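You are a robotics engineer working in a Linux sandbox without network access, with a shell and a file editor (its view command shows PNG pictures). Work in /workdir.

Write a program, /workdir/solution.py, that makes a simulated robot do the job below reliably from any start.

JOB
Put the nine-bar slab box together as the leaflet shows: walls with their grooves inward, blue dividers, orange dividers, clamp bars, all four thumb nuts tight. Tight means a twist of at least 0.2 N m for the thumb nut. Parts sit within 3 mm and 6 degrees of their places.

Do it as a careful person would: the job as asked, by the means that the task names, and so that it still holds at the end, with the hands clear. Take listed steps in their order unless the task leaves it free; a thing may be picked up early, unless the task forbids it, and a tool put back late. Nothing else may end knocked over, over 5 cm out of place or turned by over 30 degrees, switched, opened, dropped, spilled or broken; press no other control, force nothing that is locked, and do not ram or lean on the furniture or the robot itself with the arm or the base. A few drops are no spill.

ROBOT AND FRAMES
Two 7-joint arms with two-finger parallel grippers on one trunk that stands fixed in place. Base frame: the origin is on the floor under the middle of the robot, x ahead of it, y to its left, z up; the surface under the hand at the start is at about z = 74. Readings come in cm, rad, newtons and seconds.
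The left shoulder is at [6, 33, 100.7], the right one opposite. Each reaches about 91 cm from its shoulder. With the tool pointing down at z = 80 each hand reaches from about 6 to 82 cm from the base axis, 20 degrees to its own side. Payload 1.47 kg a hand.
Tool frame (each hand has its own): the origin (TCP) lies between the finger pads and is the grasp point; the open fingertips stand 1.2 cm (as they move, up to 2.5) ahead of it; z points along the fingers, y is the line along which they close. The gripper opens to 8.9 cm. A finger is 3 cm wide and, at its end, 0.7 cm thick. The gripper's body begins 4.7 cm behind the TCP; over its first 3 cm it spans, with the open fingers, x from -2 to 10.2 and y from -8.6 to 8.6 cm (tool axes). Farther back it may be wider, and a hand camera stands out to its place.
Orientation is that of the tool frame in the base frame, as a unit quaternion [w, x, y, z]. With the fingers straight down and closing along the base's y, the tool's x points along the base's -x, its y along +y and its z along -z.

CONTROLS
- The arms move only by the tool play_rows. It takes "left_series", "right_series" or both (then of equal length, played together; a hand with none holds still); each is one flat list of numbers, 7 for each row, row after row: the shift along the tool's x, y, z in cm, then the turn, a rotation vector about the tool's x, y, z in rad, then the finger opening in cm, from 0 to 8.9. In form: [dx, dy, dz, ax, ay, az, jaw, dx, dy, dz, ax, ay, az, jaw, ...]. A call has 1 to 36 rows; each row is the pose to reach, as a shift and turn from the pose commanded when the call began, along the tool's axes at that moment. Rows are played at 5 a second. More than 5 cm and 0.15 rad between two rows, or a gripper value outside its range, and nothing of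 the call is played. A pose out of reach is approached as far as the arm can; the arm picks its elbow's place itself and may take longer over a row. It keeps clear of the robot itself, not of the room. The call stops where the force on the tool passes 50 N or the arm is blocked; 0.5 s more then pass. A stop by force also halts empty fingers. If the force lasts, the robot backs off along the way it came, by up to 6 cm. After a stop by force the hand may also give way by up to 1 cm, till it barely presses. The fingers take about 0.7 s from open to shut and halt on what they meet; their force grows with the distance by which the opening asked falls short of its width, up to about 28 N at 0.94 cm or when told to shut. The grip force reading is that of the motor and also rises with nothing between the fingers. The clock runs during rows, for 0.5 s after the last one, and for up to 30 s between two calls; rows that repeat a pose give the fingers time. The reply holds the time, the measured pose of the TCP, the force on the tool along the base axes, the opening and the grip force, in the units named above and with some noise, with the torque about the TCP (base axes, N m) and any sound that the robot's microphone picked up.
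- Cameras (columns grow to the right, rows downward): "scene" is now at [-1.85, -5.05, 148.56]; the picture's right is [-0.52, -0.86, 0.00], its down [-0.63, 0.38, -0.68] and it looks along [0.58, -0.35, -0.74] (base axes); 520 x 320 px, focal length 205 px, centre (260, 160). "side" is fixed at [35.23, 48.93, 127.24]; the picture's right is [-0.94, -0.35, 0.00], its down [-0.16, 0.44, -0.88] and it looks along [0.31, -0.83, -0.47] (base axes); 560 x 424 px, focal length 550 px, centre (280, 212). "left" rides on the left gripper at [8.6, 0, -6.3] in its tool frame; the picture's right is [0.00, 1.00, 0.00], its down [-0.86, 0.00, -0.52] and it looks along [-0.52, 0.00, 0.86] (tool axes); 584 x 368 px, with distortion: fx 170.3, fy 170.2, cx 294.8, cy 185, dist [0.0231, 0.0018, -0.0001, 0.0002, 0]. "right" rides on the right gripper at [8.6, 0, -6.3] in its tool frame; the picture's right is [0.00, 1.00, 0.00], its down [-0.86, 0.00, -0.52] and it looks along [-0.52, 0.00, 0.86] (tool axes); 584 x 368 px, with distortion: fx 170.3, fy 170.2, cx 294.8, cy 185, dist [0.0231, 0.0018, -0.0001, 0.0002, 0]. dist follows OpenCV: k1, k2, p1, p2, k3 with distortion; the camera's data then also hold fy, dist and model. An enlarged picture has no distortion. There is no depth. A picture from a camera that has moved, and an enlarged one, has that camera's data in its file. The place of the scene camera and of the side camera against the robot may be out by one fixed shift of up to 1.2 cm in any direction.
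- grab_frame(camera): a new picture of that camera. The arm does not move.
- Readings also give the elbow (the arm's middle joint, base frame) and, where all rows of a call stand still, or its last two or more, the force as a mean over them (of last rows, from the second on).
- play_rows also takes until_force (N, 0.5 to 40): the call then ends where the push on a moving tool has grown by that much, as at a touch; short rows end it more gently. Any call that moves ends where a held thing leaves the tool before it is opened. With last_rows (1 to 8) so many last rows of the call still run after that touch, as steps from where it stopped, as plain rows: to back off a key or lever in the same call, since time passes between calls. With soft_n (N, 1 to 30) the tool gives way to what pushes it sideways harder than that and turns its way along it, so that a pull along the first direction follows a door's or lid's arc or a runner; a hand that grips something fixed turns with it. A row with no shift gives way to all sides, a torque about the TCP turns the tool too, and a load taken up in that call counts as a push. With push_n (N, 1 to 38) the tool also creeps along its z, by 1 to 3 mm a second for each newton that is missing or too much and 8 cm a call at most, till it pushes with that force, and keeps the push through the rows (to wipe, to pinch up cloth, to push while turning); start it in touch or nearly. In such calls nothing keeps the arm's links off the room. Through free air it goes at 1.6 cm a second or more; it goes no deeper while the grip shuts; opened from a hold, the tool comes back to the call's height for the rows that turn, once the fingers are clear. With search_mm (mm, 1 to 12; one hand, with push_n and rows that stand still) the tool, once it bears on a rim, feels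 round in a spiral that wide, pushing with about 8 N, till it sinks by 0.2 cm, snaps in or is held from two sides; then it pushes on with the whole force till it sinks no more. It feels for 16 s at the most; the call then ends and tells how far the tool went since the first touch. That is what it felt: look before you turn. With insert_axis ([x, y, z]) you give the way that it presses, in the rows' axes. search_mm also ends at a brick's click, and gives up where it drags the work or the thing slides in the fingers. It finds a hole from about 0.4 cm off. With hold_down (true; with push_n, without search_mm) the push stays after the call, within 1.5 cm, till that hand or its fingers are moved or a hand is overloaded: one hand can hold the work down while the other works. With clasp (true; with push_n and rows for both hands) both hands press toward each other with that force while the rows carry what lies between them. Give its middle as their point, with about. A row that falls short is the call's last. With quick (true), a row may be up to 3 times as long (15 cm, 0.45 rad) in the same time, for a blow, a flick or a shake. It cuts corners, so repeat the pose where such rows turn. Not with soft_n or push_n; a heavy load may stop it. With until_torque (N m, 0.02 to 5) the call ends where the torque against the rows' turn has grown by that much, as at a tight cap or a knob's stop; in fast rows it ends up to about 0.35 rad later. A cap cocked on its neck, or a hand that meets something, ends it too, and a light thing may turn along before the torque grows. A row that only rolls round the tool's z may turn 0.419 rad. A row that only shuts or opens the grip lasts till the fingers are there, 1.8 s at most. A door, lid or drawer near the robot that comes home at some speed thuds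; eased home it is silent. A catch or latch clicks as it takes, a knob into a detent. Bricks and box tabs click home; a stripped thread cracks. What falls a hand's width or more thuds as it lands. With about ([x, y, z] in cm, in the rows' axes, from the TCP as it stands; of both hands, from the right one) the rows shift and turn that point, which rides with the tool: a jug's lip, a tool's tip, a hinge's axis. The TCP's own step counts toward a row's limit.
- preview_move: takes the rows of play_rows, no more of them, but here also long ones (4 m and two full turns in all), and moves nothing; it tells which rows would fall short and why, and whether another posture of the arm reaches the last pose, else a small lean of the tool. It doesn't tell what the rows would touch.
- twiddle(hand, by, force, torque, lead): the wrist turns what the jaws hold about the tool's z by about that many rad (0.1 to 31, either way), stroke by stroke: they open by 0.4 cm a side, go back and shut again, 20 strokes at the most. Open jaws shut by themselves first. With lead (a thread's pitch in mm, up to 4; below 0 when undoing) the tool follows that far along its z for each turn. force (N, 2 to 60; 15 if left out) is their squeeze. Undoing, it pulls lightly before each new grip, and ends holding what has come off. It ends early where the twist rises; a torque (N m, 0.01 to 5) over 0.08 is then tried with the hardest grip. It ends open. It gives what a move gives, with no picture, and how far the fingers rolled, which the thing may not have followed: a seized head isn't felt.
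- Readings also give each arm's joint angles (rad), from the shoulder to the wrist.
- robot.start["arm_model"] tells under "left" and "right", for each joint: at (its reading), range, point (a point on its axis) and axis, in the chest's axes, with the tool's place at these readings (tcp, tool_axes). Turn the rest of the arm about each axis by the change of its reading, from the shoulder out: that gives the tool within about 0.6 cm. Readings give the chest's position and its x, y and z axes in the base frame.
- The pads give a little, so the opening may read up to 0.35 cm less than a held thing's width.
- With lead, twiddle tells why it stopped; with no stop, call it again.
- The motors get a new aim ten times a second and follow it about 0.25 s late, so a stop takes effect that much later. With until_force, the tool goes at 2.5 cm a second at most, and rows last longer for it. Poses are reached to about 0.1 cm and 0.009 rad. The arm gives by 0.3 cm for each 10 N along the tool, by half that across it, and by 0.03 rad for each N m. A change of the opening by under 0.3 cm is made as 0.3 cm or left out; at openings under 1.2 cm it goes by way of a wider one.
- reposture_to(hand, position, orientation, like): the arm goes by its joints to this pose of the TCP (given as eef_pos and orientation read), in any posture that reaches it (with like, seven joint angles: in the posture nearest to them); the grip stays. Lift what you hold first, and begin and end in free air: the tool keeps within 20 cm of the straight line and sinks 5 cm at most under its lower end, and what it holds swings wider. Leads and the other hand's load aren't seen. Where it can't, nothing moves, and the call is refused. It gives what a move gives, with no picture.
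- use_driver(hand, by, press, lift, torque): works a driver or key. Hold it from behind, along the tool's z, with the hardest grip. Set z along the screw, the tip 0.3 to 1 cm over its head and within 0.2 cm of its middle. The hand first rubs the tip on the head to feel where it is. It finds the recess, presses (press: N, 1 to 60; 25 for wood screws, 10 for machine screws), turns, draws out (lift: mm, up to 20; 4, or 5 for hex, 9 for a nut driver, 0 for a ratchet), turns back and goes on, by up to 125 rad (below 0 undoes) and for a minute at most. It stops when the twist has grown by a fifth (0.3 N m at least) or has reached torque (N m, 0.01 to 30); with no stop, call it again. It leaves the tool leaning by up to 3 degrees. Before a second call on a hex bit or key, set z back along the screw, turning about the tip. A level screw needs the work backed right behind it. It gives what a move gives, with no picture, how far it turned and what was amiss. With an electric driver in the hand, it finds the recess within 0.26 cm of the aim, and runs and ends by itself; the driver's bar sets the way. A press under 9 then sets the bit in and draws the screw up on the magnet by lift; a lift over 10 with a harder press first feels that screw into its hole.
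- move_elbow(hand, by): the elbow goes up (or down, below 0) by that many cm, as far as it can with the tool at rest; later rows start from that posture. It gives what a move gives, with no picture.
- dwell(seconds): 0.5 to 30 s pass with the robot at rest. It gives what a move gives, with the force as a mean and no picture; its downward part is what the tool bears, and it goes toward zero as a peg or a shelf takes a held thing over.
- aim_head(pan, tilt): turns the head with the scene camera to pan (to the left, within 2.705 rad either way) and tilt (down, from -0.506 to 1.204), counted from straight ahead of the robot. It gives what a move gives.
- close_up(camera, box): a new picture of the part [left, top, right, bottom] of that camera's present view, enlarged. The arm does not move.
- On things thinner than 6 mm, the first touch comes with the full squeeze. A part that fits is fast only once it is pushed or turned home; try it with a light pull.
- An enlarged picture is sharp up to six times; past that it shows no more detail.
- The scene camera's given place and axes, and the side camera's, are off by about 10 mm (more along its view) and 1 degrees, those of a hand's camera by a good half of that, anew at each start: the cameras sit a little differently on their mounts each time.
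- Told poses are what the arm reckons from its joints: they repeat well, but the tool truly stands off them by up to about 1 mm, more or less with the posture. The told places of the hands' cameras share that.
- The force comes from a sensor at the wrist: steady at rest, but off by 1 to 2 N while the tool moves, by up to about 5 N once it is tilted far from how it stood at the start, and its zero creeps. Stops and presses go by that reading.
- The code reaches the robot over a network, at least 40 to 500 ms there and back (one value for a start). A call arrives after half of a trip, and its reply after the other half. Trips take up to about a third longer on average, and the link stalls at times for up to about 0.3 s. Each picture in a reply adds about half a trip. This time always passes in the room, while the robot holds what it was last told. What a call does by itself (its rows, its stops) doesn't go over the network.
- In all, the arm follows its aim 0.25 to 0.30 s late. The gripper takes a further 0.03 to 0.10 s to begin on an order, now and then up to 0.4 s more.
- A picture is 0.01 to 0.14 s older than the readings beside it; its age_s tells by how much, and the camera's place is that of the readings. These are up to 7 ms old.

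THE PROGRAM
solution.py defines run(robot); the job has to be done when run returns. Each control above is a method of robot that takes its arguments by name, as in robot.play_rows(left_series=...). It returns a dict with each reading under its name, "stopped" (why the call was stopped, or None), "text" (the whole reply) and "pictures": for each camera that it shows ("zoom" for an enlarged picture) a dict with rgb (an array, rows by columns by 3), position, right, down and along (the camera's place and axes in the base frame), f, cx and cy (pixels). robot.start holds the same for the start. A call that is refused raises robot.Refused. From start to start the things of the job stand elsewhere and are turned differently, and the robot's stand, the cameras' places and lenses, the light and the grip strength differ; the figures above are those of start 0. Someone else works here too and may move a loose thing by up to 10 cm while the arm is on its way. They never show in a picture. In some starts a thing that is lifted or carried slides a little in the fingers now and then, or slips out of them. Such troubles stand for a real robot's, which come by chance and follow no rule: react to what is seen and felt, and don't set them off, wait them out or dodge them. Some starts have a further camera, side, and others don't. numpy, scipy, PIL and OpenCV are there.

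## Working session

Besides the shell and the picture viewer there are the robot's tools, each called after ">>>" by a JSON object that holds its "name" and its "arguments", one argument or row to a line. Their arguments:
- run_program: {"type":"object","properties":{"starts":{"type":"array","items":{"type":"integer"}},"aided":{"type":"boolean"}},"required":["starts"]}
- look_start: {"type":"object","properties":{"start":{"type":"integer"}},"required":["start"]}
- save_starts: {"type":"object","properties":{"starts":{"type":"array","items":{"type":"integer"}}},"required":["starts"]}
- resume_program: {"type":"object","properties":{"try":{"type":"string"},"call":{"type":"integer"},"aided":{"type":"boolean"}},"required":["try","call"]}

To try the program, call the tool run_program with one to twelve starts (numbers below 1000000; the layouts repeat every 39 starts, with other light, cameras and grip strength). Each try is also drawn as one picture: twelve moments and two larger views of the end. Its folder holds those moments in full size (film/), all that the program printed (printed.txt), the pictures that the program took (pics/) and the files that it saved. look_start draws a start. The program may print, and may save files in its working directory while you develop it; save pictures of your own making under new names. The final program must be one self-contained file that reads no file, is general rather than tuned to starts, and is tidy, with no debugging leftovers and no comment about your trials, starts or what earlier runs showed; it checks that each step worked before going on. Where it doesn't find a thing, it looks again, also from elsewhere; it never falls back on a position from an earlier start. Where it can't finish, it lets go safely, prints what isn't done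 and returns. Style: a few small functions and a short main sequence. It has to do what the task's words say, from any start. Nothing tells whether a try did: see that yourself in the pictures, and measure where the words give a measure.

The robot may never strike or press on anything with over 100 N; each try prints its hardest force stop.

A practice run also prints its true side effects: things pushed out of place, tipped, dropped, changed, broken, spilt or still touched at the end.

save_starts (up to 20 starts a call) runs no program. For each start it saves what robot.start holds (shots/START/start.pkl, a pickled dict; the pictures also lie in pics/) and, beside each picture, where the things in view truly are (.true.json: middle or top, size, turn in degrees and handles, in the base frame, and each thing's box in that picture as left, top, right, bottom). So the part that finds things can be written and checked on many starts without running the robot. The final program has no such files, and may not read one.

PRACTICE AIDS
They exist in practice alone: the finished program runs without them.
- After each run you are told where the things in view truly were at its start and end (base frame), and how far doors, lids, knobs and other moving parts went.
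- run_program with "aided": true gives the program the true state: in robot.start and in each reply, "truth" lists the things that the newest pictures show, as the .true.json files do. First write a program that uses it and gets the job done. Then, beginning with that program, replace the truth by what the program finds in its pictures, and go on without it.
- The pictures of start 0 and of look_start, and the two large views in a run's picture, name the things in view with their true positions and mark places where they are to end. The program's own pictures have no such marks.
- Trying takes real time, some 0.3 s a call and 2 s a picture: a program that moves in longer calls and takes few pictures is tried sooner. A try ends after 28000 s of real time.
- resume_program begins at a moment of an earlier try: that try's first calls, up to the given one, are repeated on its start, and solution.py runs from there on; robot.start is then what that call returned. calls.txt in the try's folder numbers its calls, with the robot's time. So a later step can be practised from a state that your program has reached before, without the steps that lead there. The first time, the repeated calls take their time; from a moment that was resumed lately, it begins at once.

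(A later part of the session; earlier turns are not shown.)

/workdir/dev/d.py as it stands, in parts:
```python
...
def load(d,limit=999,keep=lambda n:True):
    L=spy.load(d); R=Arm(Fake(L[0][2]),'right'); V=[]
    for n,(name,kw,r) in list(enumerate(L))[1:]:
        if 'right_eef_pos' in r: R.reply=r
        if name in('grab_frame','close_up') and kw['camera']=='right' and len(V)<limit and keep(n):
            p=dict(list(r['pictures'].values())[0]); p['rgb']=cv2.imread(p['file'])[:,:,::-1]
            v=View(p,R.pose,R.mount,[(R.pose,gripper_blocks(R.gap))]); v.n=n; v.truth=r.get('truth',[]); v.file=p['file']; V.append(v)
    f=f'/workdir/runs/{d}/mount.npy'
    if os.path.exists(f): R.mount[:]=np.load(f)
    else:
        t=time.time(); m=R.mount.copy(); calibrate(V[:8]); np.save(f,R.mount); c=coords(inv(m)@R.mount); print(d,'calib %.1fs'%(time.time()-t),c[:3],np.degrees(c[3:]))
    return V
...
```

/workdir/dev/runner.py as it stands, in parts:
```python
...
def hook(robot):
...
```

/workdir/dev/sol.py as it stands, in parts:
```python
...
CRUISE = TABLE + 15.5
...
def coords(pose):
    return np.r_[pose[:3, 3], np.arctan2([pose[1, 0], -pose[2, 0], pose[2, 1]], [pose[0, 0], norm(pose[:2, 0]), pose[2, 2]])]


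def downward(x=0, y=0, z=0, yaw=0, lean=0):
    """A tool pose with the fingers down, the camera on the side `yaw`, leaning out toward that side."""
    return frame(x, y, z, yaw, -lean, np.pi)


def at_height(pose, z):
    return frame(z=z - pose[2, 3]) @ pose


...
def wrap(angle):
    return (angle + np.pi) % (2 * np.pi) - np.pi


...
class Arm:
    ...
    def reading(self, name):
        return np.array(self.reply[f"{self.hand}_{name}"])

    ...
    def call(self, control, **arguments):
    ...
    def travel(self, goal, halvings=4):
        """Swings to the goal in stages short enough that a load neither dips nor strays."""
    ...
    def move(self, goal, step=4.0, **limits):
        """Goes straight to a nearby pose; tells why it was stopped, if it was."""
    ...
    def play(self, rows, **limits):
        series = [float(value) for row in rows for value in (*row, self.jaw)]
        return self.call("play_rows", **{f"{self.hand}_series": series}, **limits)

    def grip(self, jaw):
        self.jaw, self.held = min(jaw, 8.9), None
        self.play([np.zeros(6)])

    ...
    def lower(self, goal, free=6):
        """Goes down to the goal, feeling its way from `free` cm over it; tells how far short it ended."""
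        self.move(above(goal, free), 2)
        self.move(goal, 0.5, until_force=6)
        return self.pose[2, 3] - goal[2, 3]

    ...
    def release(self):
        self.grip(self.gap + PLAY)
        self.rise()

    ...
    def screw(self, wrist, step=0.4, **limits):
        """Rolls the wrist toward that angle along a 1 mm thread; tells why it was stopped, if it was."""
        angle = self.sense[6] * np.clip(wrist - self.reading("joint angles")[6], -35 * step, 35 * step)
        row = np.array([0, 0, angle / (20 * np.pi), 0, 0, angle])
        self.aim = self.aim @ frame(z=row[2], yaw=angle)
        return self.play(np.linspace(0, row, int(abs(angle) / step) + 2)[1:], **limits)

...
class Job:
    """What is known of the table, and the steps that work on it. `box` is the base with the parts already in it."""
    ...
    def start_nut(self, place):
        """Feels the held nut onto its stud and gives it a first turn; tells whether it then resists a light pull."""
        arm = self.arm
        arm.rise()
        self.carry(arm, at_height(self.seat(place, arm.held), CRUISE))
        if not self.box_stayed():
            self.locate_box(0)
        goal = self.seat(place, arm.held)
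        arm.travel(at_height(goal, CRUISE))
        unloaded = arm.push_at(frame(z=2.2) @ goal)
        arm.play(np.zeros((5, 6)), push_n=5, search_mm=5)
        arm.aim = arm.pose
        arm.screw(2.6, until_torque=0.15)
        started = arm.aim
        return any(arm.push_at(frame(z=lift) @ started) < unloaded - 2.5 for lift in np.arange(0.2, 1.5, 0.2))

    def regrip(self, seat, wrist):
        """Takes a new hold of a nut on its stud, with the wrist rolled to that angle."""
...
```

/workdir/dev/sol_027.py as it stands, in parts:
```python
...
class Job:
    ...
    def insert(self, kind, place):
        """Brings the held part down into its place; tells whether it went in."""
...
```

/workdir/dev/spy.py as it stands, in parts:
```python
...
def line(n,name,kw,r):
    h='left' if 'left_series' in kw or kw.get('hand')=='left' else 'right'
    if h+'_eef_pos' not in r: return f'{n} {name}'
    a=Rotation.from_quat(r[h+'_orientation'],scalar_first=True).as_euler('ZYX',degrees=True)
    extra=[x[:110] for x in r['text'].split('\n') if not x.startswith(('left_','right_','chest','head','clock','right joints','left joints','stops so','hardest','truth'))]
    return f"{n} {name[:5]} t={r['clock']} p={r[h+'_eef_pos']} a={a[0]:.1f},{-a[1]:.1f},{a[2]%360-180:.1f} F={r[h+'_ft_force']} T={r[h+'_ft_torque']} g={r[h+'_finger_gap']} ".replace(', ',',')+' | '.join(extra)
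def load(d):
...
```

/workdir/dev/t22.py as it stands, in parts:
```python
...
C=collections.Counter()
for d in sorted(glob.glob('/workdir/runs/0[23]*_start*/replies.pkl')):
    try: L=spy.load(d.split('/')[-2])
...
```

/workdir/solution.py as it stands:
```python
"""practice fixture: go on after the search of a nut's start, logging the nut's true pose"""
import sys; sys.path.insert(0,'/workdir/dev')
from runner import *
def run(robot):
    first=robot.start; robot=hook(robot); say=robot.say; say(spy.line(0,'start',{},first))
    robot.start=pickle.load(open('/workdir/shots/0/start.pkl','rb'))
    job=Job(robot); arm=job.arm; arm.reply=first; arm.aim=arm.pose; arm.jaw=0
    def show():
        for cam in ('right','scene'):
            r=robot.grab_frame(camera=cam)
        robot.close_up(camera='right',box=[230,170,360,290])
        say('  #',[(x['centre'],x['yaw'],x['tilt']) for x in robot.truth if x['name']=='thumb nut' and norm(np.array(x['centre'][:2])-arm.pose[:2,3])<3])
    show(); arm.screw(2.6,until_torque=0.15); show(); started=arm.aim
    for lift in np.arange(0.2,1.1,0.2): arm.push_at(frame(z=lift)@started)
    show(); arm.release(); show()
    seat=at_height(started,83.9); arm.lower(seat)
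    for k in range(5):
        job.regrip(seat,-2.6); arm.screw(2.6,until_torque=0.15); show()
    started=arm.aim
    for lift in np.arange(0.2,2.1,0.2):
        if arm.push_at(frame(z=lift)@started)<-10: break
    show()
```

```bash
cd /workdir/dev; W=260 ./lg 040_start117 | sed -E 's/; the commanded.*//; s/stopped in row.*: /STOP /' | grep -v 'grab_frame\|dwell\|close_up'
```

```text
0 start p=[55.1,-39.25,83.69] a=-11.6,-0.2,1.2 F=[1.2,10.4,4.6] T=[0.07,-0.07,-0.02] g=2.52 the right tool went since the first touch: [-0.4, -0.01, -0.03]
 # [([55.1, -39.2, 81.8], -55.0, 179)]
4 play_ p=[55.05,-39.3,83.69] a=-178.2,0.1,-1.3 F=[0.7,10.4,5.5] T=[0.18,-0.04,0.06] g=2.52
 # [([55.1, -39.3, 81.8], 138.0, 179)]
8 play_ p=[55.05,-39.3,83.69] a=-178.2,0.1,-1.3 F=[2.2,9.9,2.4] T=[0.14,-0.03,0.05] g=2.52
9 play_ p=[55.05,-39.37,83.71] a=-178.2,0.2,-1.0 F=[3.7,8.4,-1.1] T=[0.08,-0.04,0.01] g=2.52
10 play_ p=[55.04,-39.47,83.83] a=-178.3,0.2,-1.0 F=[3.8,7.4,-1.9] T=[0.06,-0.05,0.0] g=2.52
11 play_ p=[55.01,-39.49,83.99] a=-178.3,0.3,-0.9 F=[3.6,7.2,-3.0] T=[0.07,-0.04,0.0] g=2.52
12 play_ p=[55.0,-39.52,84.24] a=-178.4,0.3,-0.9 F=[2.9,6.8,-3.1] T=[0.08,-0.04,0.01] g=2.52
 # [([55.0, -39.5, 82.4], 138.0, 179)]
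16 play_ p=[54.99,-39.51,84.23] a=-178.4,0.2,-1.0 F=[0.1,0.5,0.1] T=[-0.06,0.03,0.0] g=3.92
17 play_ p=[54.91,-39.91,89.25] a=-178.7,0.3,-0.5 F=[0.1,0.4,0.1] T=[-0.04,0.01,0.0] g=3.92
 # [([55.0, -39.5, 81.8], 136.0, 180)]
21 play_ p=[54.89,-40.03,89.71] a=-178.9,0.3,-0.5 F=[-0.3,0.8,-0.2] T=[-0.1,-0.04,0.0] g=3.92
22 play_ p=[54.86,-40.0,83.64] a=-178.9,0.5,-0.5 F=[-0.3,0.3,0.5] T=[-0.03,-0.04,0.01] g=3.92
 #lower -> -0.26 [55.1 -39.25 83.9 -178.04 0.06 178.74]
23 play_ p=[54.86,-40.0,83.67] a=-178.9,0.3,-0.5 F=[-0.2,0.4,0.4] T=[-0.04,-0.03,0.01] g=3.92
24 play_ p=[54.83,-39.99,83.76] a=103.2,0.6,0.3 F=[-0.5,0.5,0.8] T=[-0.06,-0.08,0.01] g=3.92
25 play_ p=[54.93,-40.06,83.75] a=103.1,-0.5,0.5 F=[-0.1,0.4,0.2] T=[-0.04,-0.02,0.01] g=3.92
26 play_ p=[55.01,-39.96,83.82] a=103.1,-0.5,0.2 F=[2.5,1.4,1.6] T=[-0.02,-0.07,0.0] g=2.6
27 play_ p=[55.08,-40.0,83.78] a=-166.9,-0.0,0.6 F=[4.6,0.9,0.6] T=[-0.04,-0.1,0.02] g=2.6
 # [([54.6, -40.2, 81.8], -134.0, 179)]
31 play_ p=[55.07,-40.01,83.78] a=-167.0,-0.0,0.6 F=[-0.2,0.5,0.6] T=[-0.06,-0.02,0.0] g=4.0
32 play_ p=[54.85,-39.99,83.72] a=104.8,-0.5,0.6 F=[-0.2,0.6,0.4] T=[-0.08,-0.03,0.01] g=4.0
33 play_ p=[54.84,-40.02,83.71] a=104.5,-0.5,0.6 F=[-0.4,0.6,0.4] T=[-0.08,-0.06,0.01] g=4.0
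34 play_ p=[54.72,-40.06,83.76] a=104.4,-0.5,0.6 F=[-3.4,-0.2,2.7] T=[-0.06,-0.03,0.0] g=2.6
35 play_ p=[54.67,-40.13,83.76] a=-166.9,0.6,0.6 F=[-6.2,-1.2,3.6] T=[-0.04,0.08,0.01] g=2.6
 # [([54.7, -40.2, 81.8], -48.0, 180)]
39 play_ p=[54.67,-40.12,83.77] a=-167.1,0.6,0.6 F=[0.0,0.3,0.7] T=[-0.03,0.01,0.0] g=4.0
40 play_ p=[54.82,-40.04,83.67] a=105.0,-0.6,0.6 F=[-0.2,0.2,0.6] T=[-0.02,-0.04,0.0] g=4.0
41 play_ p=[54.82,-40.02,83.67] a=105.0,-0.6,0.6 F=[-0.2,0.3,0.6] T=[-0.03,-0.03,0.0] g=4.0
42 play_ p=[54.74,-40.06,83.75] a=104.8,-0.6,0.6 F=[-3.2,-0.1,2.1] T=[-0.07,0.01,-0.01] g=2.6
43 play_ p=[54.66,-40.16,83.74] a=-167.0,0.7,0.5 F=[-5.6,-0.8,3.1] T=[-0.08,0.05,0.01] g=2.6
 # [([54.8, -40.2, 81.8], 39.0, 180)]
47 play_ p=[54.66,-40.15,83.74] a=-167.1,0.7,0.7 F=[-0.4,0.8,0.4] T=[-0.1,-0.06,0.01] g=4.0
48 play_ p=[54.88,-39.98,83.71] a=105.1,-0.7,0.7 F=[0.0,0.5,0.7] T=[-0.06,-0.02,0.0] g=4.0
49 play_ p=[54.88,-39.99,83.7] a=105.0,-0.7,0.7 F=[-0.7,0.6,0.6] T=[-0.08,-0.1,0.01] g=4.0
50 play_ p=[54.76,-40.04,83.73] a=105.0,-0.6,0.8 F=[-3.8,0.8,2.6] T=[-0.12,-0.06,-0.01] g=2.56
51 play_ p=[54.67,-40.15,83.75] a=-166.6,0.6,0.6 F=[-5.1,-1.3,2.1] T=[-0.04,0.0,0.02] g=2.56
 # [([54.8, -40.2, 81.8], 124.0, 180)]
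55 play_ p=[54.67,-40.14,83.75] a=-166.8,0.7,0.7 F=[-0.3,0.3,0.1] T=[-0.03,-0.04,0.0] g=3.96
56 play_ p=[54.91,-40.03,83.74] a=105.0,-0.7,0.6 F=[0.2,-0.5,0.2] T=[0.08,0.02,0.01] g=3.96
57 play_ p=[54.91,-39.98,83.71] a=105.0,-0.7,0.6 F=[-0.1,0.0,0.4] T=[0.01,-0.03,0.01] g=3.96
58 play_ p=[54.8,-40.04,83.74] a=104.9,-0.7,0.7 F=[-3.1,-0.2,2.7] T=[-0.05,0.03,-0.01] g=2.52
59 play_ p=[54.69,-40.17,83.74] a=-166.7,0.7,0.5 F=[-5.5,-1.4,2.4] T=[-0.09,-0.02,0.01] g=2.52
 # [([54.8, -40.2, 81.8], -152.0, 179)]
63 play_ p=[54.69,-40.16,83.75] a=-166.8,0.6,0.6 F=[-3.4,-2.2,-1.6] T=[-0.14,-0.03,0.0] g=2.52
64 play_ p=[54.67,-40.14,83.93] a=-166.8,0.6,0.6 F=[-3.1,-2.3,-2.1] T=[-0.13,0.02,0.0] g=2.52
65 play_ p=[54.67,-40.12,84.14] a=-166.8,0.6,0.6 F=[-3.2,-2.1,-1.9] T=[-0.15,0.07,0.0] g=2.52
66 play_ p=[54.67,-40.12,84.32] a=-166.8,0.6,0.6 F=[-3.0,-2.5,-1.8] T=[-0.14,0.04,0.0] g=2.52
67 play_ p=[54.68,-40.11,84.51] a=-166.8,0.6,0.6 F=[-3.0,-2.7,-1.1] T=[-0.13,0.05,0.0] g=2.52
68 play_ p=[54.84,-39.95,84.8] a=-166.4,0.5,0.5 F=[-0.1,0.7,-0.6] T=[-0.1,-0.02,0.0] g=2.52
69 play_ p=[54.87,-40.01,85.05] a=-166.3,0.5,0.5 F=[0.0,0.6,-0.1] T=[-0.08,-0.01,0.0] g=2.52
70 play_ p=[54.85,-39.98,85.23] a=-166.3,0.5,0.5 F=[-0.5,0.3,-0.3] T=[-0.04,-0.08,0.0] g=2.52
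71 play_ p=[54.88,-39.97,85.42] a=-166.3,0.5,0.5 F=[-0.2,0.5,-0.5] T=[-0.07,-0.02,0.0] g=2.52
72 play_ p=[54.86,-39.97,85.64] a=-166.3,0.5,0.5 F=[-0.2,0.4,-0.1] T=[-0.06,-0.04,0.0] g=2.52
 # [([55.0, -40.0, 83.3], -151.0, 179)]
```

```bash
cd /workdir/dev; export OMP_NUM_THREADS=1; awk 'NR>1{printf "%s:%.1f%s ", $1, $2-p, ($4=="play_rows"?"":substr($4,1,1))} {p=$2}' ../runs/039_start117/calls.txt | tr ' ' '\n' | sed -n '860,940p' | tr '\n' ' '; echo; cat > t25.py <<'E'
from dr import *
R=[]
for d in sorted(glob.glob('/workdir/runs/0[23]*_start*/replies.pkl')):
    d=d.split('/')[-2]
    if d<'024': continue
    try: L=spy.load(d)
    except StopIteration: continue
    for n,(name,kw,r) in enumerate(L):
        if 'search_mm' in kw and n+10<len(L):
            z=lambda k:L[n+k][2]['right_eef_pos'][2]; F=lambda k:np.subtract(L[n+k][2]['right_ft_force'],L[n-1][2]['right_ft_force'])
            k=2
            while k<8 and L[n+k][0]=='play_rows' and F(k)[2]>=-2.5: k+=1
            ok=F(k)[2]<-2.5
            R.append((ok,z(0)-z(-1)+2.2,z(1)-z(-1)+2.2,z(k)-z(-1)+2.2,z(k)-z(1),k-1,norm(F(0)[:2]),norm(F(k)[:2]),F(k)[2],r['clock']-L[n-1][2]['clock'],int(d[:3]),int(d.split('start')[1]),n))
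R=np.array(R); G=R[R[:,0]>0]
print(len(G)); print(np.percentile(G[:,1:10],[0,2,10,50,90,98,100],axis=0)); print(R[R[:,0]==0][:,1:]); print(G[np.argsort(G[:,1])[:4],1:])
E
python3 t25.py 2>&1 | tail -50
```

```text
861:3.5 862:1.1 863:0.8 864:0.9r 865:1.0 866:2.1 867:2.1r 868:1.6r 869:3.4r 870:1.1d 871:0.2g 872:2.3r 873:1.2d 874:0.1g 875:2.6r 876:1.1d 877:0.1g 878:3.1r 879:1.1d 880:0.2g 881:4.4r 882:1.1d 883:0.2g 884:2.3r 885:1.2d 886:0.1g 887:2.0r 888:1.1d 889:0.2g 890:2.3r 891:1.2d 892:0.1g 893:4.0r 894:1.1d 895:0.1g 896:2.1r 897:1.2d 898:0.1g 899:2.2r 900:1.1 901:1.6 902:3.2 903:1.1 904:2.1 905:1.1 906:0.8 907:0.9r 908:1.0 909:0.9 910:2.2r 911:1.2r 912:3.4r 913:1.2d 914:0.3g 915:2.3r 916:1.2d 917:0.1g 918:2.5r 919:1.2d 920:0.1g 921:3.1r 922:1.1d 923:0.2g 924:4.4r 925:1.1d 926:0.2g 927:2.3r 928:1.2d 929:0.1g 930:1.8r 931:1.2d 932:0.1g 933:2.4r 934:1.1d 935:0.2g 936:4.2r 937:1.2d 938:0.1g 939:1.2r 940:1.2d 941:0.1g 
[[ 0.48  0.39  0.39 -0.02  1.    0.1   0.14 -8.4   4.8 ]
 [ 0.48  0.39  0.4  -0.01  1.    0.12  0.27 -8.18  5.04]
 [ 0.51  0.45  0.45  0.    1.    0.22  0.93 -7.3   5.92]
 [ 0.58  0.53  0.54  0.    1.    0.63  2.55 -4.1   7.5 ]
 [ 0.66  0.62  0.63  0.01  2.    1.82  4.29 -3.    8.9 ]
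 [ 0.84  0.8   0.8   0.07  2.56  6.24  4.8  -2.64 10.2 ]
 [ 1.07  1.03  1.03  0.08  3.    8.91  5.14 -2.6  18.7 ]]
[[  -0.12   -0.12    1.18    1.3     7.      0.41    0.2    -0.5     7.5    27.     61.    664.  ]
 [  -0.01   -0.01    1.32    1.33    7.      0.2     0.2    -0.2     4.1    27.     61.    682.  ]
 [  -0.09   -0.12    1.22    1.34    7.      0.22    0.32    0.      6.2    27.     61.    700.  ]
 [  -0.08   -0.09    1.26    1.35    7.      1.99    0.36   -0.4     9.4    27.     62.   1461.  ]
 [  -0.03   -0.03    1.29    1.32    7.      0.58    0.45    0.3     5.     27.     62.   1479.  ]
 [  -0.12   -0.12    1.22    1.34    7.      0.71    0.42   -0.4     4.6    27.     62.   1500.  ]
 [  -0.07   -0.07    1.26    1.33    7.      0.22    0.32    0.      6.6    28.     63.   1377.  ]
 [  -0.16   -0.13    0.87    1.      7.      1.4     0.2    -0.2    19.8    28.     63.   1392.  ]
 [  -0.12   -0.07    1.24    1.31    7.      0.67    0.2    -0.4     3.9    28.     63.   1410.  ]
 [  -0.04   -0.02    1.3     1.32    7.      0.73    0.36   -0.1     7.3    28.     63.   1489.  ]
 [  -0.19   -0.2     1.07    1.27    7.      0.14    0.14    0.      9.4    28.     63.   1504.  ]
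 [  -0.12   -0.11    0.6     0.71    7.      6.31    3.02   -1.5    19.     28.     63.   1522.  ]
 [  -0.06   -0.      1.24    1.24    7.      0.2     0.2    -0.2     6.6    28.     63.   1601.  ]
 [  -0.04   -0.02    1.29    1.31    7.      0.14    0.28   -0.1     4.2    28.     63.   1616.  ]
 [  -0.05   -0.02    1.36    1.38    7.      0.14    0.2    -0.3     4.2    28.     63.   1631.  ]
 [  -0.08   -0.07    1.25    1.32    7.      1.14    0.72   -0.1     9.     28.     67.   1068.  ]
 [  -0.18   -0.19    1.17    1.36    7.      0.45    0.1    -0.4     8.5    28.     67.   1086.  ]
 [  -0.23   -0.22    0.92    1.14    7.      0.54    0.14    0.     19.9    28.     67.   1104.  ]
 [   0.04    0.05    1.32    1.27    7.      0.6     0.41   -0.1     4.4    28.     68.   1245.  ]
 [   0.03    0.02    1.36    1.34    7.      1.24    0.3     0.      4.1    28.     68.   1263.  ]
 [  -0.02    0.02    1.32    1.3     7.      0.71    0.14    0.      4.3    28.     68.   1281.  ]
 [  -0.05   -0.03    1.34    1.37    7.      0.1     0.32   -0.2     6.8    28.     69.    943.  ]
 [  -0.12   -0.11    1.25    1.36    7.      0.32    0.1    -0.5     6.8    28.     69.    961.  ]
 [  -0.09   -0.09    1.19    1.28    7.      0.32    0.22   -0.5     4.6    28.     69.    976.  ]
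 [  -0.03    0.      1.37    1.37    7.      0.22    0.3    -0.1     6.3    28.     69.   1066.  ]
 [  -0.09   -0.06    1.31    1.37    7.      0.22    0.22    0.1     4.6    28.     69.   1081.  ]
 [  -0.01    0.01    1.32    1.31    7.      0.28    0.36   -0.7     4.6    28.     69.   1096.  ]
 [  -0.07   -0.04    1.09    1.13    7.      2.33    0.3     0.1    19.8    28.     69.   1325.  ]
 [  -0.15   -0.09    1.2     1.29    7.      0.67    0.1     0.1    14.7    28.     69.   1343.  ]
 [  -0.14   -0.11    0.76    0.87    7.      4.01    0.5    -0.4    19.8    28.     69.   1361.  ]
 [   0.7     0.74    1.94    1.2     7.      1.06    0.22   -0.2    18.5    32.     67.     46.  ]
 [  -0.2    -0.19    1.11    1.3     7.      0.36    0.41    0.2    19.2    32.     67.     64.  ]
 [  -0.19   -0.16    1.15    1.31    7.      0.1     0.22   -0.3     7.1    32.     67.     82.  ]
 [  -0.1    -0.1     1.18    1.28    7.      0.71    0.71   -0.1     5.7    32.     67.    161.  ]
 [  -0.1    -0.1     1.23    1.33    7.      0.5     0.1    -0.3     5.2    32.     67.    179.  ]
 [  -0.1    -0.09    1.22    1.31    7.      0.1     0.36   -0.1     4.5    32.     67.    197.  ]
 [   0.01    0.02    1.37    1.35    7.      0.73    0.73   -0.3     6.2    37.     72.    857.  ]
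 [  -0.07   -0.04    1.24    1.28    7.      1.2     0.28   -0.3     8.8    37.     72.    872.  ]
 [  -0.05   -0.01    1.34    1.35    7.      0.94    0.3    -0.1     9.     37.     72.    887.  ]]
[[  0.48   0.42   0.42   0.     2.     1.04   4.02  -3.3    6.6   37.    72.   681.  ]
 [  0.48   0.44   0.45   0.01   2.     0.32   0.94  -7.6    6.5   28.    69.   726.  ]
 [  0.48   0.43   0.43   0.     1.     0.51   3.94  -3.2    8.9   37.    71.   630.  ]
 [  0.48   0.39   0.39   0.     1.     0.22   2.71  -3.4    8.9   37.    80.   739.  ]]
```

```bash
cd /workdir/dev; export OMP_NUM_THREADS=1; cat > t26.py <<'E'
from dr import *
R=[]
for d in sorted(glob.glob('/workdir/runs/0[23]*_start*/replies.pkl')):
    d=d.split('/')[-2]
    if d<'024': continue
    try: L=spy.load(d)
    except StopIteration: continue
    for n,(name,kw,r) in enumerate(L):
        if kw.get('until_torque',0)>0.2:
            T=lambda k:L[n+k][2]['right_ft_torque'][2]
            R.append((kw['until_torque'],T(-1)-T(-2),T(0)-T(-2),bool(r['stopped']),r['right_joint angles'][6]-L[n-1][2]['right_joint angles'][6],r['right_finger_force'],L[n-1][2]['right_finger_gap'],r['right_finger_gap'],int(d[:3]),int(d.split('start')[1]),n))
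R=np.array(R); print(len(R)); print(np.percentile(R[:,:8],[0,2,10,30,50,70,90,98,100],axis=0)); print(R[np.argsort(-R[:,1])[:12]]); print(R[R[:,3]==0]); print(R[np.argsort(R[:,4])[:8]])
E
python3 t26.py 2>&1 | tail -50; grep -n 'def tighten' -A22 sol_018.py | head -40
```

```text
 [   0.3     0.09    0.23    0.      0.94   19.6     2.57    2.57   27.     58.    868.  ]
 [   0.27    0.09   -0.08    1.      0.38   22.      2.6     2.53   37.     75.    535.  ]
 [   0.3     0.09    0.27    0.      0.93   27.9     2.59    2.59   37.     76.    826.  ]
 [   0.27    0.09   -0.02    1.      0.28   20.9     2.59    2.52   27.     58.    878.  ]
 [   0.3     0.09    0.16    0.      0.92   21.8     2.59    2.59   28.     63.   1849.  ]
 [   0.3     0.08    0.24    0.      1.01   22.1     2.53    2.53   37.     75.    525.  ]
 [   0.3     0.07    0.24    0.      0.91   27.8     2.55    2.55   28.     68.   1074.  ]
 [   0.3     0.07    0.13    0.      0.99   19.3     2.59    2.59   27.     58.    966.  ]
 [   0.3     0.06    0.01    1.      0.35   27.8     2.59    2.56   37.     77.    852.  ]]
[[   0.3     0.14    0.16    0.      0.99   19.3     2.52    2.52   27.     58.    725.  ]
 [   0.3     0.04    0.18    0.      0.99   20.      2.59    2.57   27.     58.    730.  ]
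 [   0.3     0.09    0.23    0.      0.94   19.6     2.57    2.57   27.     58.    868.  ]
 [   0.3     0.02    0.15    0.      0.94   20.      2.59    2.59   27.     58.    873.  ]
 [   0.3     0.07    0.13    0.      0.99   19.3     2.59    2.59   27.     58.    966.  ]
 [   0.3     0.      0.27    0.      0.92   27.7     2.55    2.52   27.     62.   1630.  ]
 [   0.3     0.09    0.16    0.      0.92   21.8     2.59    2.59   28.     63.   1849.  ]
 [   0.3    -0.13    0.04    0.      0.92   21.8     2.56    2.56   28.     63.   1854.  ]
 [   0.3    -0.02    0.09    0.      0.98   28.1     2.59    2.59   28.     67.   1327.  ]
 [   0.3     0.07    0.24    0.      0.91   27.8     2.55    2.55   28.     68.   1074.  ]
 [   0.3     0.01    0.16    0.      0.97   22.      2.59    2.52   28.     69.   1224.  ]
 [   0.3     0.02    0.15    0.      0.97   22.2     2.59    2.59   28.     69.   1229.  ]
 [   0.3    -0.07    0.2     0.      0.99   28.1     2.6     2.6    37.    103.    625.  ]
 [   0.3    -0.06    0.3     0.      0.93   27.5     2.57    2.57   37.    104.    750.  ]
 [   0.3     0.      0.11    0.      0.99   19.9     2.56    2.56   37.     71.    683.  ]
 [   0.3    -0.08    0.11    0.      0.93   19.9     2.59    2.59   37.     71.    776.  ]
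 [   0.3    -0.07    0.1     0.      0.94   20.1     2.52    2.52   37.     71.    781.  ]
 [   0.3     0.05    0.21    0.      0.98   20.1     2.56    2.56   37.     71.    875.  ]
 [   0.3    -0.04    0.13    0.      0.99   19.9     2.59    2.59   37.     71.    880.  ]
 [   0.3     0.      0.2     0.      0.94   27.7     2.52    2.52   37.     72.    825.  ]
 [   0.3     0.04    0.16    0.      0.98   27.7     2.52    2.52   37.     72.   1015.  ]
 [   0.3    -0.13    0.11    0.      0.95   27.8     2.57    2.61   37.     74.    755.  ]
 [   0.3     0.08    0.24    0.      1.01   22.1     2.53    2.53   37.     75.    525.  ]
 [   0.3    -0.05    0.19    0.      1.     22.      2.6     2.6    37.     75.    530.  ]
 [   0.3    -0.09    0.08    0.      0.97   22.4     2.6     2.6    37.     75.    709.  ]
 [   0.3    -0.03    0.15    0.      0.91   21.4     2.6     2.6    37.     75.    816.  ]
 [   0.3     0.04    0.01    0.      0.93   22.2     2.53    2.55   37.     75.    821.  ]
 [   0.3     0.09    0.27    0.      0.93   27.9     2.59    2.59   37.     76.    826.  ]
 [   0.3     0.02    0.13    0.      0.94   28.1     2.55    2.59   37.     76.    831.  ]
 [   0.3    -0.01    0.14    0.      0.99   27.9     2.59    2.59   37.     77.    672.  ]
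 [   0.3    -0.01    0.18    0.      0.93   27.9     2.59    2.59   37.     77.    938.  ]
 [   0.3     0.06    0.24    0.      0.94   27.7     2.56    2.56   37.     95.    648.  ]
 [   0.3    -0.02    0.2     0.      0.95   27.8     2.6     2.56   37.     95.    826.  ]]
[[   0.3    -0.05   -0.05    1.      0.01   27.4     2.51    2.57   37.     74.    760.  ]
 [   0.3     0.03   -0.11    1.      0.04   27.9     2.52    2.52   37.    103.    894.  ]
 [   0.3    -0.05   -0.09    1.      0.05   24.5     2.52    2.52   27.     61.   1387.  ]
 [   0.27   -0.02   -0.07    1.      0.05   20.1     2.52    2.52   37.     71.    786.  ]
 [   0.3    -0.09    0.01    1.      0.08   27.8     2.52    2.55   27.     62.   1388.  ]
 [   0.3    -0.05   -0.09    1.      0.08   28.3     2.51    2.51   37.     74.    670.  ]
 [   0.3     0.01   -0.02    1.      0.08   27.9     2.52    2.55   28.     68.    989.  ]
 [   0.27    0.01   -0.01    1.      0.1    22.1     2.56    2.53   28.     63.   1859.  ]]
624:    def tighten(self, nut):
625-        """Runs a started nut down stroke by stroke, then twists it tight."""
626-        arm, (x, y, z) = self.arm, nut.pose[:3, 3]
627-        seated = False
628-        for _ in range(12):
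629-            arm.grip(3.9)
630-            arm.screw(0 if seated else -2.6)
631-            arm.move(downward(x, y, z + 2.1, coords(arm.aim)[3]))
632-            arm.grip(0)
633-            if arm.gap < 2:
634-                raise Dropped
635-            if seated and (arm.screw(2.6, 0.03, until_torque=0.3) or abs(arm.reading("ft_torque")[2]) > 0.23):
636-                return
637-            seated = arm.screw(2.6, until_torque=0.15)
638-        raise Stuck("a thumb nut doesn't come tight")
639-
640-    def sits(self, thing, place):
641-        """Whether new pictures show the thing in its place."""
642-        views = self.arm.look_at(thing, coords(self.arm.aim)[3] * (thing.kind is not NUT))
643-        fit(views, [*self.box, thing], (0.3, 0.3, 0, 0.015, 0, 0), self.things)
644-        wanted = thing.points
645-        seen = fit(views, [thing], (0.05, 0.05, 0.3, 0, 0.02, 0), self.things)
646-        return seen > SEEN and abs(thing.points - wanted).max() < 0.5
```

```bash
cd /workdir/dev; cat > res3.py <<'E'
"""practice fixture: at the end of a job, measure at which twist each nut moves on"""
import sys; sys.path.insert(0,'/workdir/dev')
from runner import *
def run(robot):
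    first=robot.start; robot=hook(robot); say=robot.say
    robot.start=pickle.load(open('/workdir/shots/0/start.pkl','rb'))
    job=Job(robot); arm=job.arm; arm.reply=first; arm.aim=arm.pose; arm.jaw=arm.gap
    measure(robot,job)
def measure(robot,job,steps=22):
    arm=job.arm; say=robot.say
    def nuts(): robot.grab_frame(camera='right'); return [x for x in robot.truth if x['name']=='thumb nut']
    arm.travel(downward(58,-30,98,0)); N=nuts()
    for x in N:
        seat=downward(*x['centre'][:2],83.9,0); arm.grip(4); arm.travel(at_height(seat,CRUISE)); arm.lower(seat)
        arm.screw(0); arm.move(downward(*seat[:3,3],coords(arm.aim)[3])); arm.call('dwell',seconds=1); t0=arm.reading('ft_torque')[2]; arm.grip(0); row=[]
        for k in range(steps):
            arm.call('dwell',seconds=0.5); u=min(nuts(),key=lambda u:norm(np.subtract(u['centre'],x['centre'])))
            b=[y['yaw'] for y in robot.truth if 'base' in y['name']]
            row.append('%.2f/%d'%(arm.reading('ft_torque')[2]-t0,np.degrees(wrap(np.radians(x['yaw']-u['yaw']))).round()))
            arm.screw(arm.reading('joint angles')[6]+0.03,0.02)
        print(x['centre'][:2],arm.reading('finger_force'),b,*row); arm.release()
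E
cp res3.py ../solution.py; for s in 74 71; do grep -B1 '#slide_box clamp' ../runs/037_start$s/log.txt | cut -c1-40; done
```

```text
  #press_home -> True
#slide_box clamp bar@[ 56.3 -28.5  80.7 
  #press_home -> True
#slide_box clamp bar@[ 55.6 -27.3  80.7 
```

>>> {"name": "resume_program", "arguments": {
  "try": "037_start74",
  "call": 984,
  "aided": true
}}

```text
start 74: the program crashed; ended at 1534 s after 5 calls; force stops 0; side effects: none; picture: runs/041_start74/film.png
truly, at the start (base frame, cm): slab box base middle [71.4, -28.4, 78.1], turned -90.0 degrees; long wall middle [68.9, -11.7, 77.1], turned 0.0 degrees; long wall middle [68.9, -45.1, 77.1], turned -180.0 degrees; short wall middle [68.9, -7.4, 77.1], turned 0.0 degrees; short wall middle [68.9, -49.4, 77.1], turned -180.0 degrees; blue divider middle [68.9, -3.4, 77.1], turned 0.0 degrees; blue divider middle [68.9, -53.4, 77.1], turned -180.0 degrees; orange divider middle [68.9, 0.1, 77.1], turned 0.0 degrees; orange divider middle [68.9, -56.9, 77.1], turned -180.0 degrees; clamp bar middle [45.6, -18.9, 74.5], turned 165.0 degrees; clamp bar middle [46.9, -38.1, 74.5], turned 115.0 degrees; thumb nut middle [50.3, -2.2, 74.6], turned -72.0 degrees; thumb nut middle [44.1, 1.9, 74.6], turned -132.0 degrees; thumb nut middle [73.7, -65.5, 74.6], turned -11.0 degrees; thumb nut middle [57.8, -39.5, 74.6], turned -31.0 degrees; green soap strip middle [54.9, 9.8, 74.7], turned 0.0 degrees
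truly, at the end (base frame, cm): slab box base middle [71.8, -28.5, 78.1], turned -90.0 degrees; long wall middle [79.6, -28.5, 77.7], turned -90.0 degrees; long wall middle [63.9, -28.5, 77.7], turned 90.0 degrees; short wall middle [71.8, -18.6, 77.7], turned 0.0 degrees; short wall middle [71.8, -38.4, 77.7], turned 180.0 degrees; blue divider middle [74.2, -28.5, 77.7], turned 90.0 degrees; blue divider middle [69.4, -28.5, 77.7], turned -90.0 degrees; orange divider middle [71.8, -31.7, 77.7], turned 0.0 degrees; orange divider middle [71.8, -25.4, 77.7], turned 180.0 degrees; clamp bar middle [63.3, -28.4, 80.7], turned -90.0 degrees; clamp bar middle [80.4, -28.5, 80.7], turned -90.0 degrees; thumb nut middle [80.2, -39.1, 81.8], turned -112.0 degrees; thumb nut middle [63.3, -17.9, 81.8], turned -175.0 degrees; thumb nut middle [63.2, -39.1, 81.8], turned -8.0 degrees; thumb nut middle [80.3, -17.9, 81.8], turned -8.0 degrees; slab box leaflet middle [92.8, -27.2, 87.3], turned -92.0 degrees
Traceback (most recent call last):
  File "solution.py", line 8, in run
    measure(robot,job)
    ~~~~~~~^^^^^^^^^^^
  File "solution.py", line 14, in measure
    seat=downward(*x['centre'][:2],83.9,0); arm.grip(4); arm.travel(at_height(seat,CRUISE)); arm.lower(seat)
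                                                         ~~~~~~~~~~^^^^^^^^^^^^^^^^^^^^^^^^
  File "/workdir/dev/sol.py", line 524, in travel
    self.swing(goal)
    ~~~~~~~~~~^^^^^^
  File "/workdir/dev/sol.py", line 511, in swing
    raise Stuck("the arm can't get where it has to")
sol.Stuck: the arm can't get where it has to
```

>>> {"name": "resume_program", "arguments": {
  "try": "037_start71",
  "call": 1006,
  "aided": true
}}

```text
start 71: the program crashed; ended at 1621 s after 5 calls; force stops 0; side effects: none; picture: runs/042_start71/film.png
truly, at the start (base frame, cm): slab box base middle [70.6, -27.3, 78.1], turned -89.0 degrees; long wall middle [68.9, -11.7, 77.1], turned 0.0 degrees; long wall middle [68.9, -45.1, 77.1], turned -180.0 degrees; short wall middle [68.9, -7.4, 77.1], turned 0.0 degrees; short wall middle [68.9, -49.4, 77.1], turned -180.0 degrees; blue divider middle [68.9, -3.4, 77.1], turned 0.0 degrees; blue divider middle [68.9, -53.4, 77.1], turned -180.0 degrees; orange divider middle [68.9, 0.1, 77.1], turned 0.0 degrees; orange divider middle [68.9, -56.9, 77.1], turned -180.0 degrees; clamp bar middle [54.8, -32.2, 74.5], turned -88.0 degrees; clamp bar middle [59.7, 4.3, 74.5], turned 172.0 degrees; thumb nut middle [40.9, -19.7, 74.6], turned 130.0 degrees; thumb nut middle [47.6, -25.6, 74.6], turned 106.0 degrees; thumb nut middle [54.0, -47.4, 74.6], turned 136.0 degrees; thumb nut middle [48.3, -52.9, 74.6], turned -92.0 degrees; green soap strip middle [54.9, 40.3, 74.7], turned -1.0 degrees
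truly, at the end (base frame, cm): slab box base middle [70.4, -27.2, 78.1], turned -90.0 degrees; long wall middle [78.2, -27.2, 77.7], turned -90.0 degrees; long wall middle [62.5, -27.2, 77.7], turned 90.0 degrees; short wall middle [70.5, -17.3, 77.7], turned 0.0 degrees; short wall middle [70.4, -37.1, 77.7], turned 180.0 degrees; blue divider middle [72.9, -27.2, 77.7], turned 90.0 degrees; blue divider middle [68.0, -27.2, 77.7], turned -90.0 degrees; orange divider middle [70.4, -30.3, 77.7], turned 0.0 degrees; orange divider middle [70.4, -24.0, 77.7], turned 180.0 degrees; clamp bar middle [62.0, -27.2, 80.7], turned 90.0 degrees; clamp bar middle [78.8, -27.3, 80.7], turned -90.0 degrees; thumb nut middle [78.8, -37.9, 81.8], turned 97.0 degrees; thumb nut middle [61.8, -37.8, 81.8], turned 7.0 degrees; thumb nut middle [78.9, -16.7, 81.8], turned 158.0 degrees; thumb nut middle [61.9, -16.6, 81.8], turned -58.0 degrees; slab box leaflet middle [92.6, -24.5, 87.3], turned -88.0 degrees
Traceback (most recent call last):
  File "solution.py", line 8, in run
    measure(robot,job)
    ~~~~~~~^^^^^^^^^^^
  File "solution.py", line 14, in measure
    seat=downward(*x['centre'][:2],83.9,0); arm.grip(4); arm.travel(at_height(seat,CRUISE)); arm.lower(seat)
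                                                         ~~~~~~~~~~^^^^^^^^^^^^^^^^^^^^^^^^
  File "/workdir/dev/sol.py", line 524, in travel
    self.swing(goal)
    ~~~~~~~~~~^^^^^^
  File "/workdir/dev/sol.py", line 511, in swing
    raise Stuck("the arm can't get where it has to")
sol.Stuck: the arm can't get where it has to
```

```bash
cd /workdir/dev; for s in 74 71; do grep -B2 '#slide_box clamp' ../runs/037_start$s/log.txt | head -1 | cut -c1-60; done
```

```text
958 play_ t=1488.3 p=[55.98,-39.07,89.54] a=-56.1,-0.1,-0.1 
980 play_ t=1575.6 p=[55.37,-37.91,89.47] a=-40.7,-0.1,0.2 F
```

>>> {"name": "resume_program", "arguments": {
  "try": "037_start74",
  "call": 958,
  "aided": true
}}

```text
start 74: the program ran to its end; ended at 1766 s after 306 calls; force stops 0; side effects: none; picture: runs/043_start74/film.png
truly, at the start (base frame, cm): slab box base middle [71.4, -28.4, 78.1], turned -90.0 degrees; long wall middle [68.9, -11.7, 77.1], turned 0.0 degrees; long wall middle [68.9, -45.1, 77.1], turned -180.0 degrees; short wall middle [68.9, -7.4, 77.1], turned 0.0 degrees; short wall middle [68.9, -49.4, 77.1], turned -180.0 degrees; blue divider middle [68.9, -3.4, 77.1], turned 0.0 degrees; blue divider middle [68.9, -53.4, 77.1], turned -180.0 degrees; orange divider middle [68.9, 0.1, 77.1], turned 0.0 degrees; orange divider middle [68.9, -56.9, 77.1], turned -180.0 degrees; clamp bar middle [45.6, -18.9, 74.5], turned 165.0 degrees; clamp bar middle [46.9, -38.1, 74.5], turned 115.0 degrees; thumb nut middle [50.3, -2.2, 74.6], turned -72.0 degrees; thumb nut middle [44.1, 1.9, 74.6], turned -132.0 degrees; thumb nut middle [73.7, -65.5, 74.6], turned -11.0 degrees; thumb nut middle [57.8, -39.5, 74.6], turned -31.0 degrees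; green soap strip middle [54.9, 9.8, 74.7], turned 0.0 degrees
truly, at the end (base frame, cm): slab box base middle [64.8, -28.5, 78.1], turned -90.0 degrees; long wall middle [72.6, -28.5, 77.7], turned -90.0 degrees; long wall middle [56.9, -28.5, 77.7], turned 90.0 degrees; short wall middle [64.8, -18.7, 77.7], turned 0.0 degrees; short wall middle [64.8, -38.5, 77.7], turned 180.0 degrees; blue divider middle [67.3, -28.5, 77.7], turned 90.0 degrees; blue divider middle [62.5, -28.5, 77.7], turned -90.0 degrees; orange divider middle [64.9, -31.7, 77.7], turned 0.0 degrees; orange divider middle [64.9, -25.4, 77.7], turned 180.0 degrees; clamp bar middle [56.4, -28.5, 80.7], turned -90.0 degrees; clamp bar middle [73.4, -28.6, 80.7], turned -90.0 degrees; thumb nut middle [73.3, -39.1, 81.8], turned -117.0 degrees; thumb nut middle [56.3, -17.9, 81.8], turned -177.0 degrees; thumb nut middle [56.3, -39.1, 81.8], turned -11.0 degrees; thumb nut middle [73.3, -17.9, 81.8], turned -14.0 degrees; slab box leaflet middle [92.8, -27.2, 87.3], turned -92.0 degrees
[73.3, -39.1] 27.4 [-90.0] 0.04/0 0.11/0 0.07/0 0.13/1 0.00/1 0.03/1 0.01/1 -0.03/1 0.05/1 -0.01/1 -0.05/1 -0.08/1 0.03/1 0.12/1 0.10/1 0.09/2 0.01/3 0.14/4 0.26/4 0.15/4 0.10/5 0.03/5
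[56.3, -17.9] 27.6 [-90.0] -0.05/0 0.11/0 0.12/0 0.08/0 0.14/0 0.14/1 0.26/1 0.10/1 0.15/2 0.14/2 0.07/2 0.05/2 0.16/2 0.10/2 0.18/2 0.07/3 0.02/3 -0.02/3 0.09/3 -0.01/2 0.03/2 0.04/2
[56.3, -39.1] 28.2 [-90.0] 0.03/0 0.15/0 0.16/0 0.07/1 0.04/1 0.00/1 0.03/1 0.01/1 0.16/1 0.09/1 0.08/1 -0.09/1 -0.06/1 -0.11/1 0.06/1 0.11/1 0.09/2 0.13/2 0.25/2 0.17/3 0.15/3 0.16/3
[73.3, -17.9] 27.9 [-90.0] 0.11/0 0.22/2 0.06/3 0.07/3 0.21/4 0.02/4 0.06/4 0.15/4 0.07/5 0.14/5 -0.03/5 0.05/5 0.06/5 0.01/5 -0.10/5 -0.05/5 -0.14/5 0.03/5 0.10/5 0.18/5 0.14/6 0.13/6
```

>>> {"name": "resume_program", "arguments": {
  "try": "037_start71",
  "call": 980,
  "aided": true
}}

```text
start 71: the program ran to its end; ended at 1865 s after 306 calls; force stops 0; side effects: none; picture: runs/044_start71/film.png
truly, at the start (base frame, cm): slab box base middle [70.6, -27.3, 78.1], turned -89.0 degrees; long wall middle [68.9, -11.7, 77.1], turned 0.0 degrees; long wall middle [68.9, -45.1, 77.1], turned -180.0 degrees; short wall middle [68.9, -7.4, 77.1], turned 0.0 degrees; short wall middle [68.9, -49.4, 77.1], turned -180.0 degrees; blue divider middle [68.9, -3.4, 77.1], turned 0.0 degrees; blue divider middle [68.9, -53.4, 77.1], turned -180.0 degrees; orange divider middle [68.9, 0.1, 77.1], turned 0.0 degrees; orange divider middle [68.9, -56.9, 77.1], turned -180.0 degrees; clamp bar middle [54.8, -32.2, 74.5], turned -88.0 degrees; clamp bar middle [59.7, 4.3, 74.5], turned 172.0 degrees; thumb nut middle [40.9, -19.7, 74.6], turned 130.0 degrees; thumb nut middle [47.6, -25.6, 74.6], turned 106.0 degrees; thumb nut middle [54.0, -47.4, 74.6], turned 136.0 degrees; thumb nut middle [48.3, -52.9, 74.6], turned -92.0 degrees; green soap strip middle [54.9, 40.3, 74.7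], turned -1.0 degrees
truly, at the end (base frame, cm): slab box base middle [64.0, -27.3, 78.1], turned -90.0 degrees; long wall middle [71.8, -27.1, 77.7], turned -90.0 degrees; long wall middle [56.1, -27.2, 77.7], turned 90.0 degrees; short wall middle [64.0, -17.3, 77.7], turned 0.0 degrees; short wall middle [64.1, -37.1, 77.7], turned -180.0 degrees; blue divider middle [66.5, -27.2, 77.7], turned 91.0 degrees; blue divider middle [61.7, -27.2, 77.7], turned -90.0 degrees; orange divider middle [64.1, -30.3, 77.7], turned 1.0 degrees; orange divider middle [64.0, -24.0, 77.7], turned -180.0 degrees; clamp bar middle [55.6, -27.3, 80.7], turned 90.0 degrees; clamp bar middle [72.4, -27.2, 80.7], turned -90.0 degrees; thumb nut middle [72.6, -37.8, 81.8], turned 96.0 degrees; thumb nut middle [55.6, -37.9, 81.8], turned 6.0 degrees; thumb nut middle [72.4, -16.6, 81.8], turned 157.0 degrees; thumb nut middle [55.4, -16.7, 81.8], turned -59.0 degrees; green soap strip middle [54.9, 9.8, 74.7], turned 0.0 degrees
[72.6, -37.8] 19.8 [-90.0] 0.01/0 0.09/0 0.10/0 0.03/0 0.10/0 0.10/0 -0.01/0 0.03/0 0.03/0 0.03/0 -0.07/0 -0.01/0 0.01/0 0.08/0 0.07/1 0.15/1 0.13/1 0.16/1 0.12/1 0.09/2 0.09/2 0.04/2
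[55.6, -37.9] 19.6 [-90.0] -0.05/0 0.07/0 0.03/0 -0.08/0 -0.13/0 0.00/0 0.05/0 0.14/1 0.16/1 0.19/1 0.10/2 0.10/2 0.10/2 0.15/2 0.10/2 0.07/2 0.06/2 0.07/2 0.02/2 0.03/2 0.01/2 0.03/2
[72.4, -16.6] 20.1 [-90.0] -0.06/0 -0.05/0 -0.01/0 -0.05/0 -0.04/0 -0.02/0 0.13/0 -0.01/0 0.05/1 0.17/1 0.09/1 0.13/2 0.05/2 0.04/2 0.10/2 0.07/2 0.04/2 0.03/2 0.01/2 0.00/2 -0.03/2 -0.03/2
[55.4, -16.7] 19.9 [-90.0] -0.10/0 0.07/0 0.01/0 0.00/0 -0.12/0 -0.03/0 0.15/0 0.12/0 0.14/1 0.19/1 0.08/1 0.11/1 0.10/1 0.09/2 0.11/2 0.06/2 0.08/2 0.03/2 0.01/2 0.06/2 0.02/2 -0.07/2
```

```bash
cd /workdir/dev; cat > res4.py <<'E'
"""practice fixture: twist against angle of a nut"""
import sys; sys.path.insert(0,'/workdir/dev')
from runner import *
def run(robot):
    first=robot.start; robot=hook(robot); say=robot.say
    robot.start=pickle.load(open('/workdir/shots/0/start.pkl','rb'))
    job=Job(robot); arm=job.arm; arm.reply=first; arm.aim=arm.pose; arm.jaw=arm.gap
    def nuts(): robot.grab_frame(camera='right'); return [x for x in robot.truth if x['name']=='thumb nut']
    arm.travel(downward(58,-30,98,0)); N=nuts(); print(N[0])
    for x in N[1:3]:
        def ang(): u=min(nuts(),key=lambda u:norm(np.subtract(u['centre'],x['centre']))); return int(np.degrees(wrap(np.radians(x['yaw']-u['yaw']))).round())
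        j7=lambda:arm.reading('joint angles')[6]
        seat=downward(*x['centre'][:2],83.9,0); arm.grip(4); arm.travel(at_height(seat,CRUISE)); arm.lower(seat)
        for k in range(4):
            job.regrip(seat,0.5); arm.screw(-0.5,0.3); a=ang(); print('loosen',a,end='; ')
            if a<-50: break
        arm.grip(4); arm.screw(-1.5); arm.call('dwell',seconds=1); t0=arm.reading('ft_torque')[2]; job.regrip(seat,-1.5); print()
        for tq in (0.04,0.04,0.06,0.08,0.1,0.12,0.15,0.18,0.2,0.22,0.25,0.28,0.3,0.35):
            arm.call('dwell',seconds=1); t1=arm.reading('ft_torque')[2]-t0; q=j7()
            if q>1.8: job.regrip(seat,-1.5); t1=arm.reading('ft_torque')[2]-t0; q=j7()
            s=arm.screw(q+1,0.03,until_torque=tq); print('%.2f+%.2f %s roll %.0f nut %d end %.2f gap %.2f'%(t1,tq,'S' if s else '-',np.degrees(j7()-q),ang(),arm.reading('ft_torque')[2]-t0,arm.gap))
        job.regrip(seat,0)
        for tq in (0.25,0.3,0.4):
            arm.call('twiddle',hand='right',by=3,force=28,torque=tq,lead=1); print(spy.line(0,'tw',{},arm.reply).split(' g=')[1],arm.reply['stopped'],ang())
        arm.aim=arm.pose; arm.jaw=4; arm.release()
E
cp res4.py ../solution.py
```

```text
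(no output)
```

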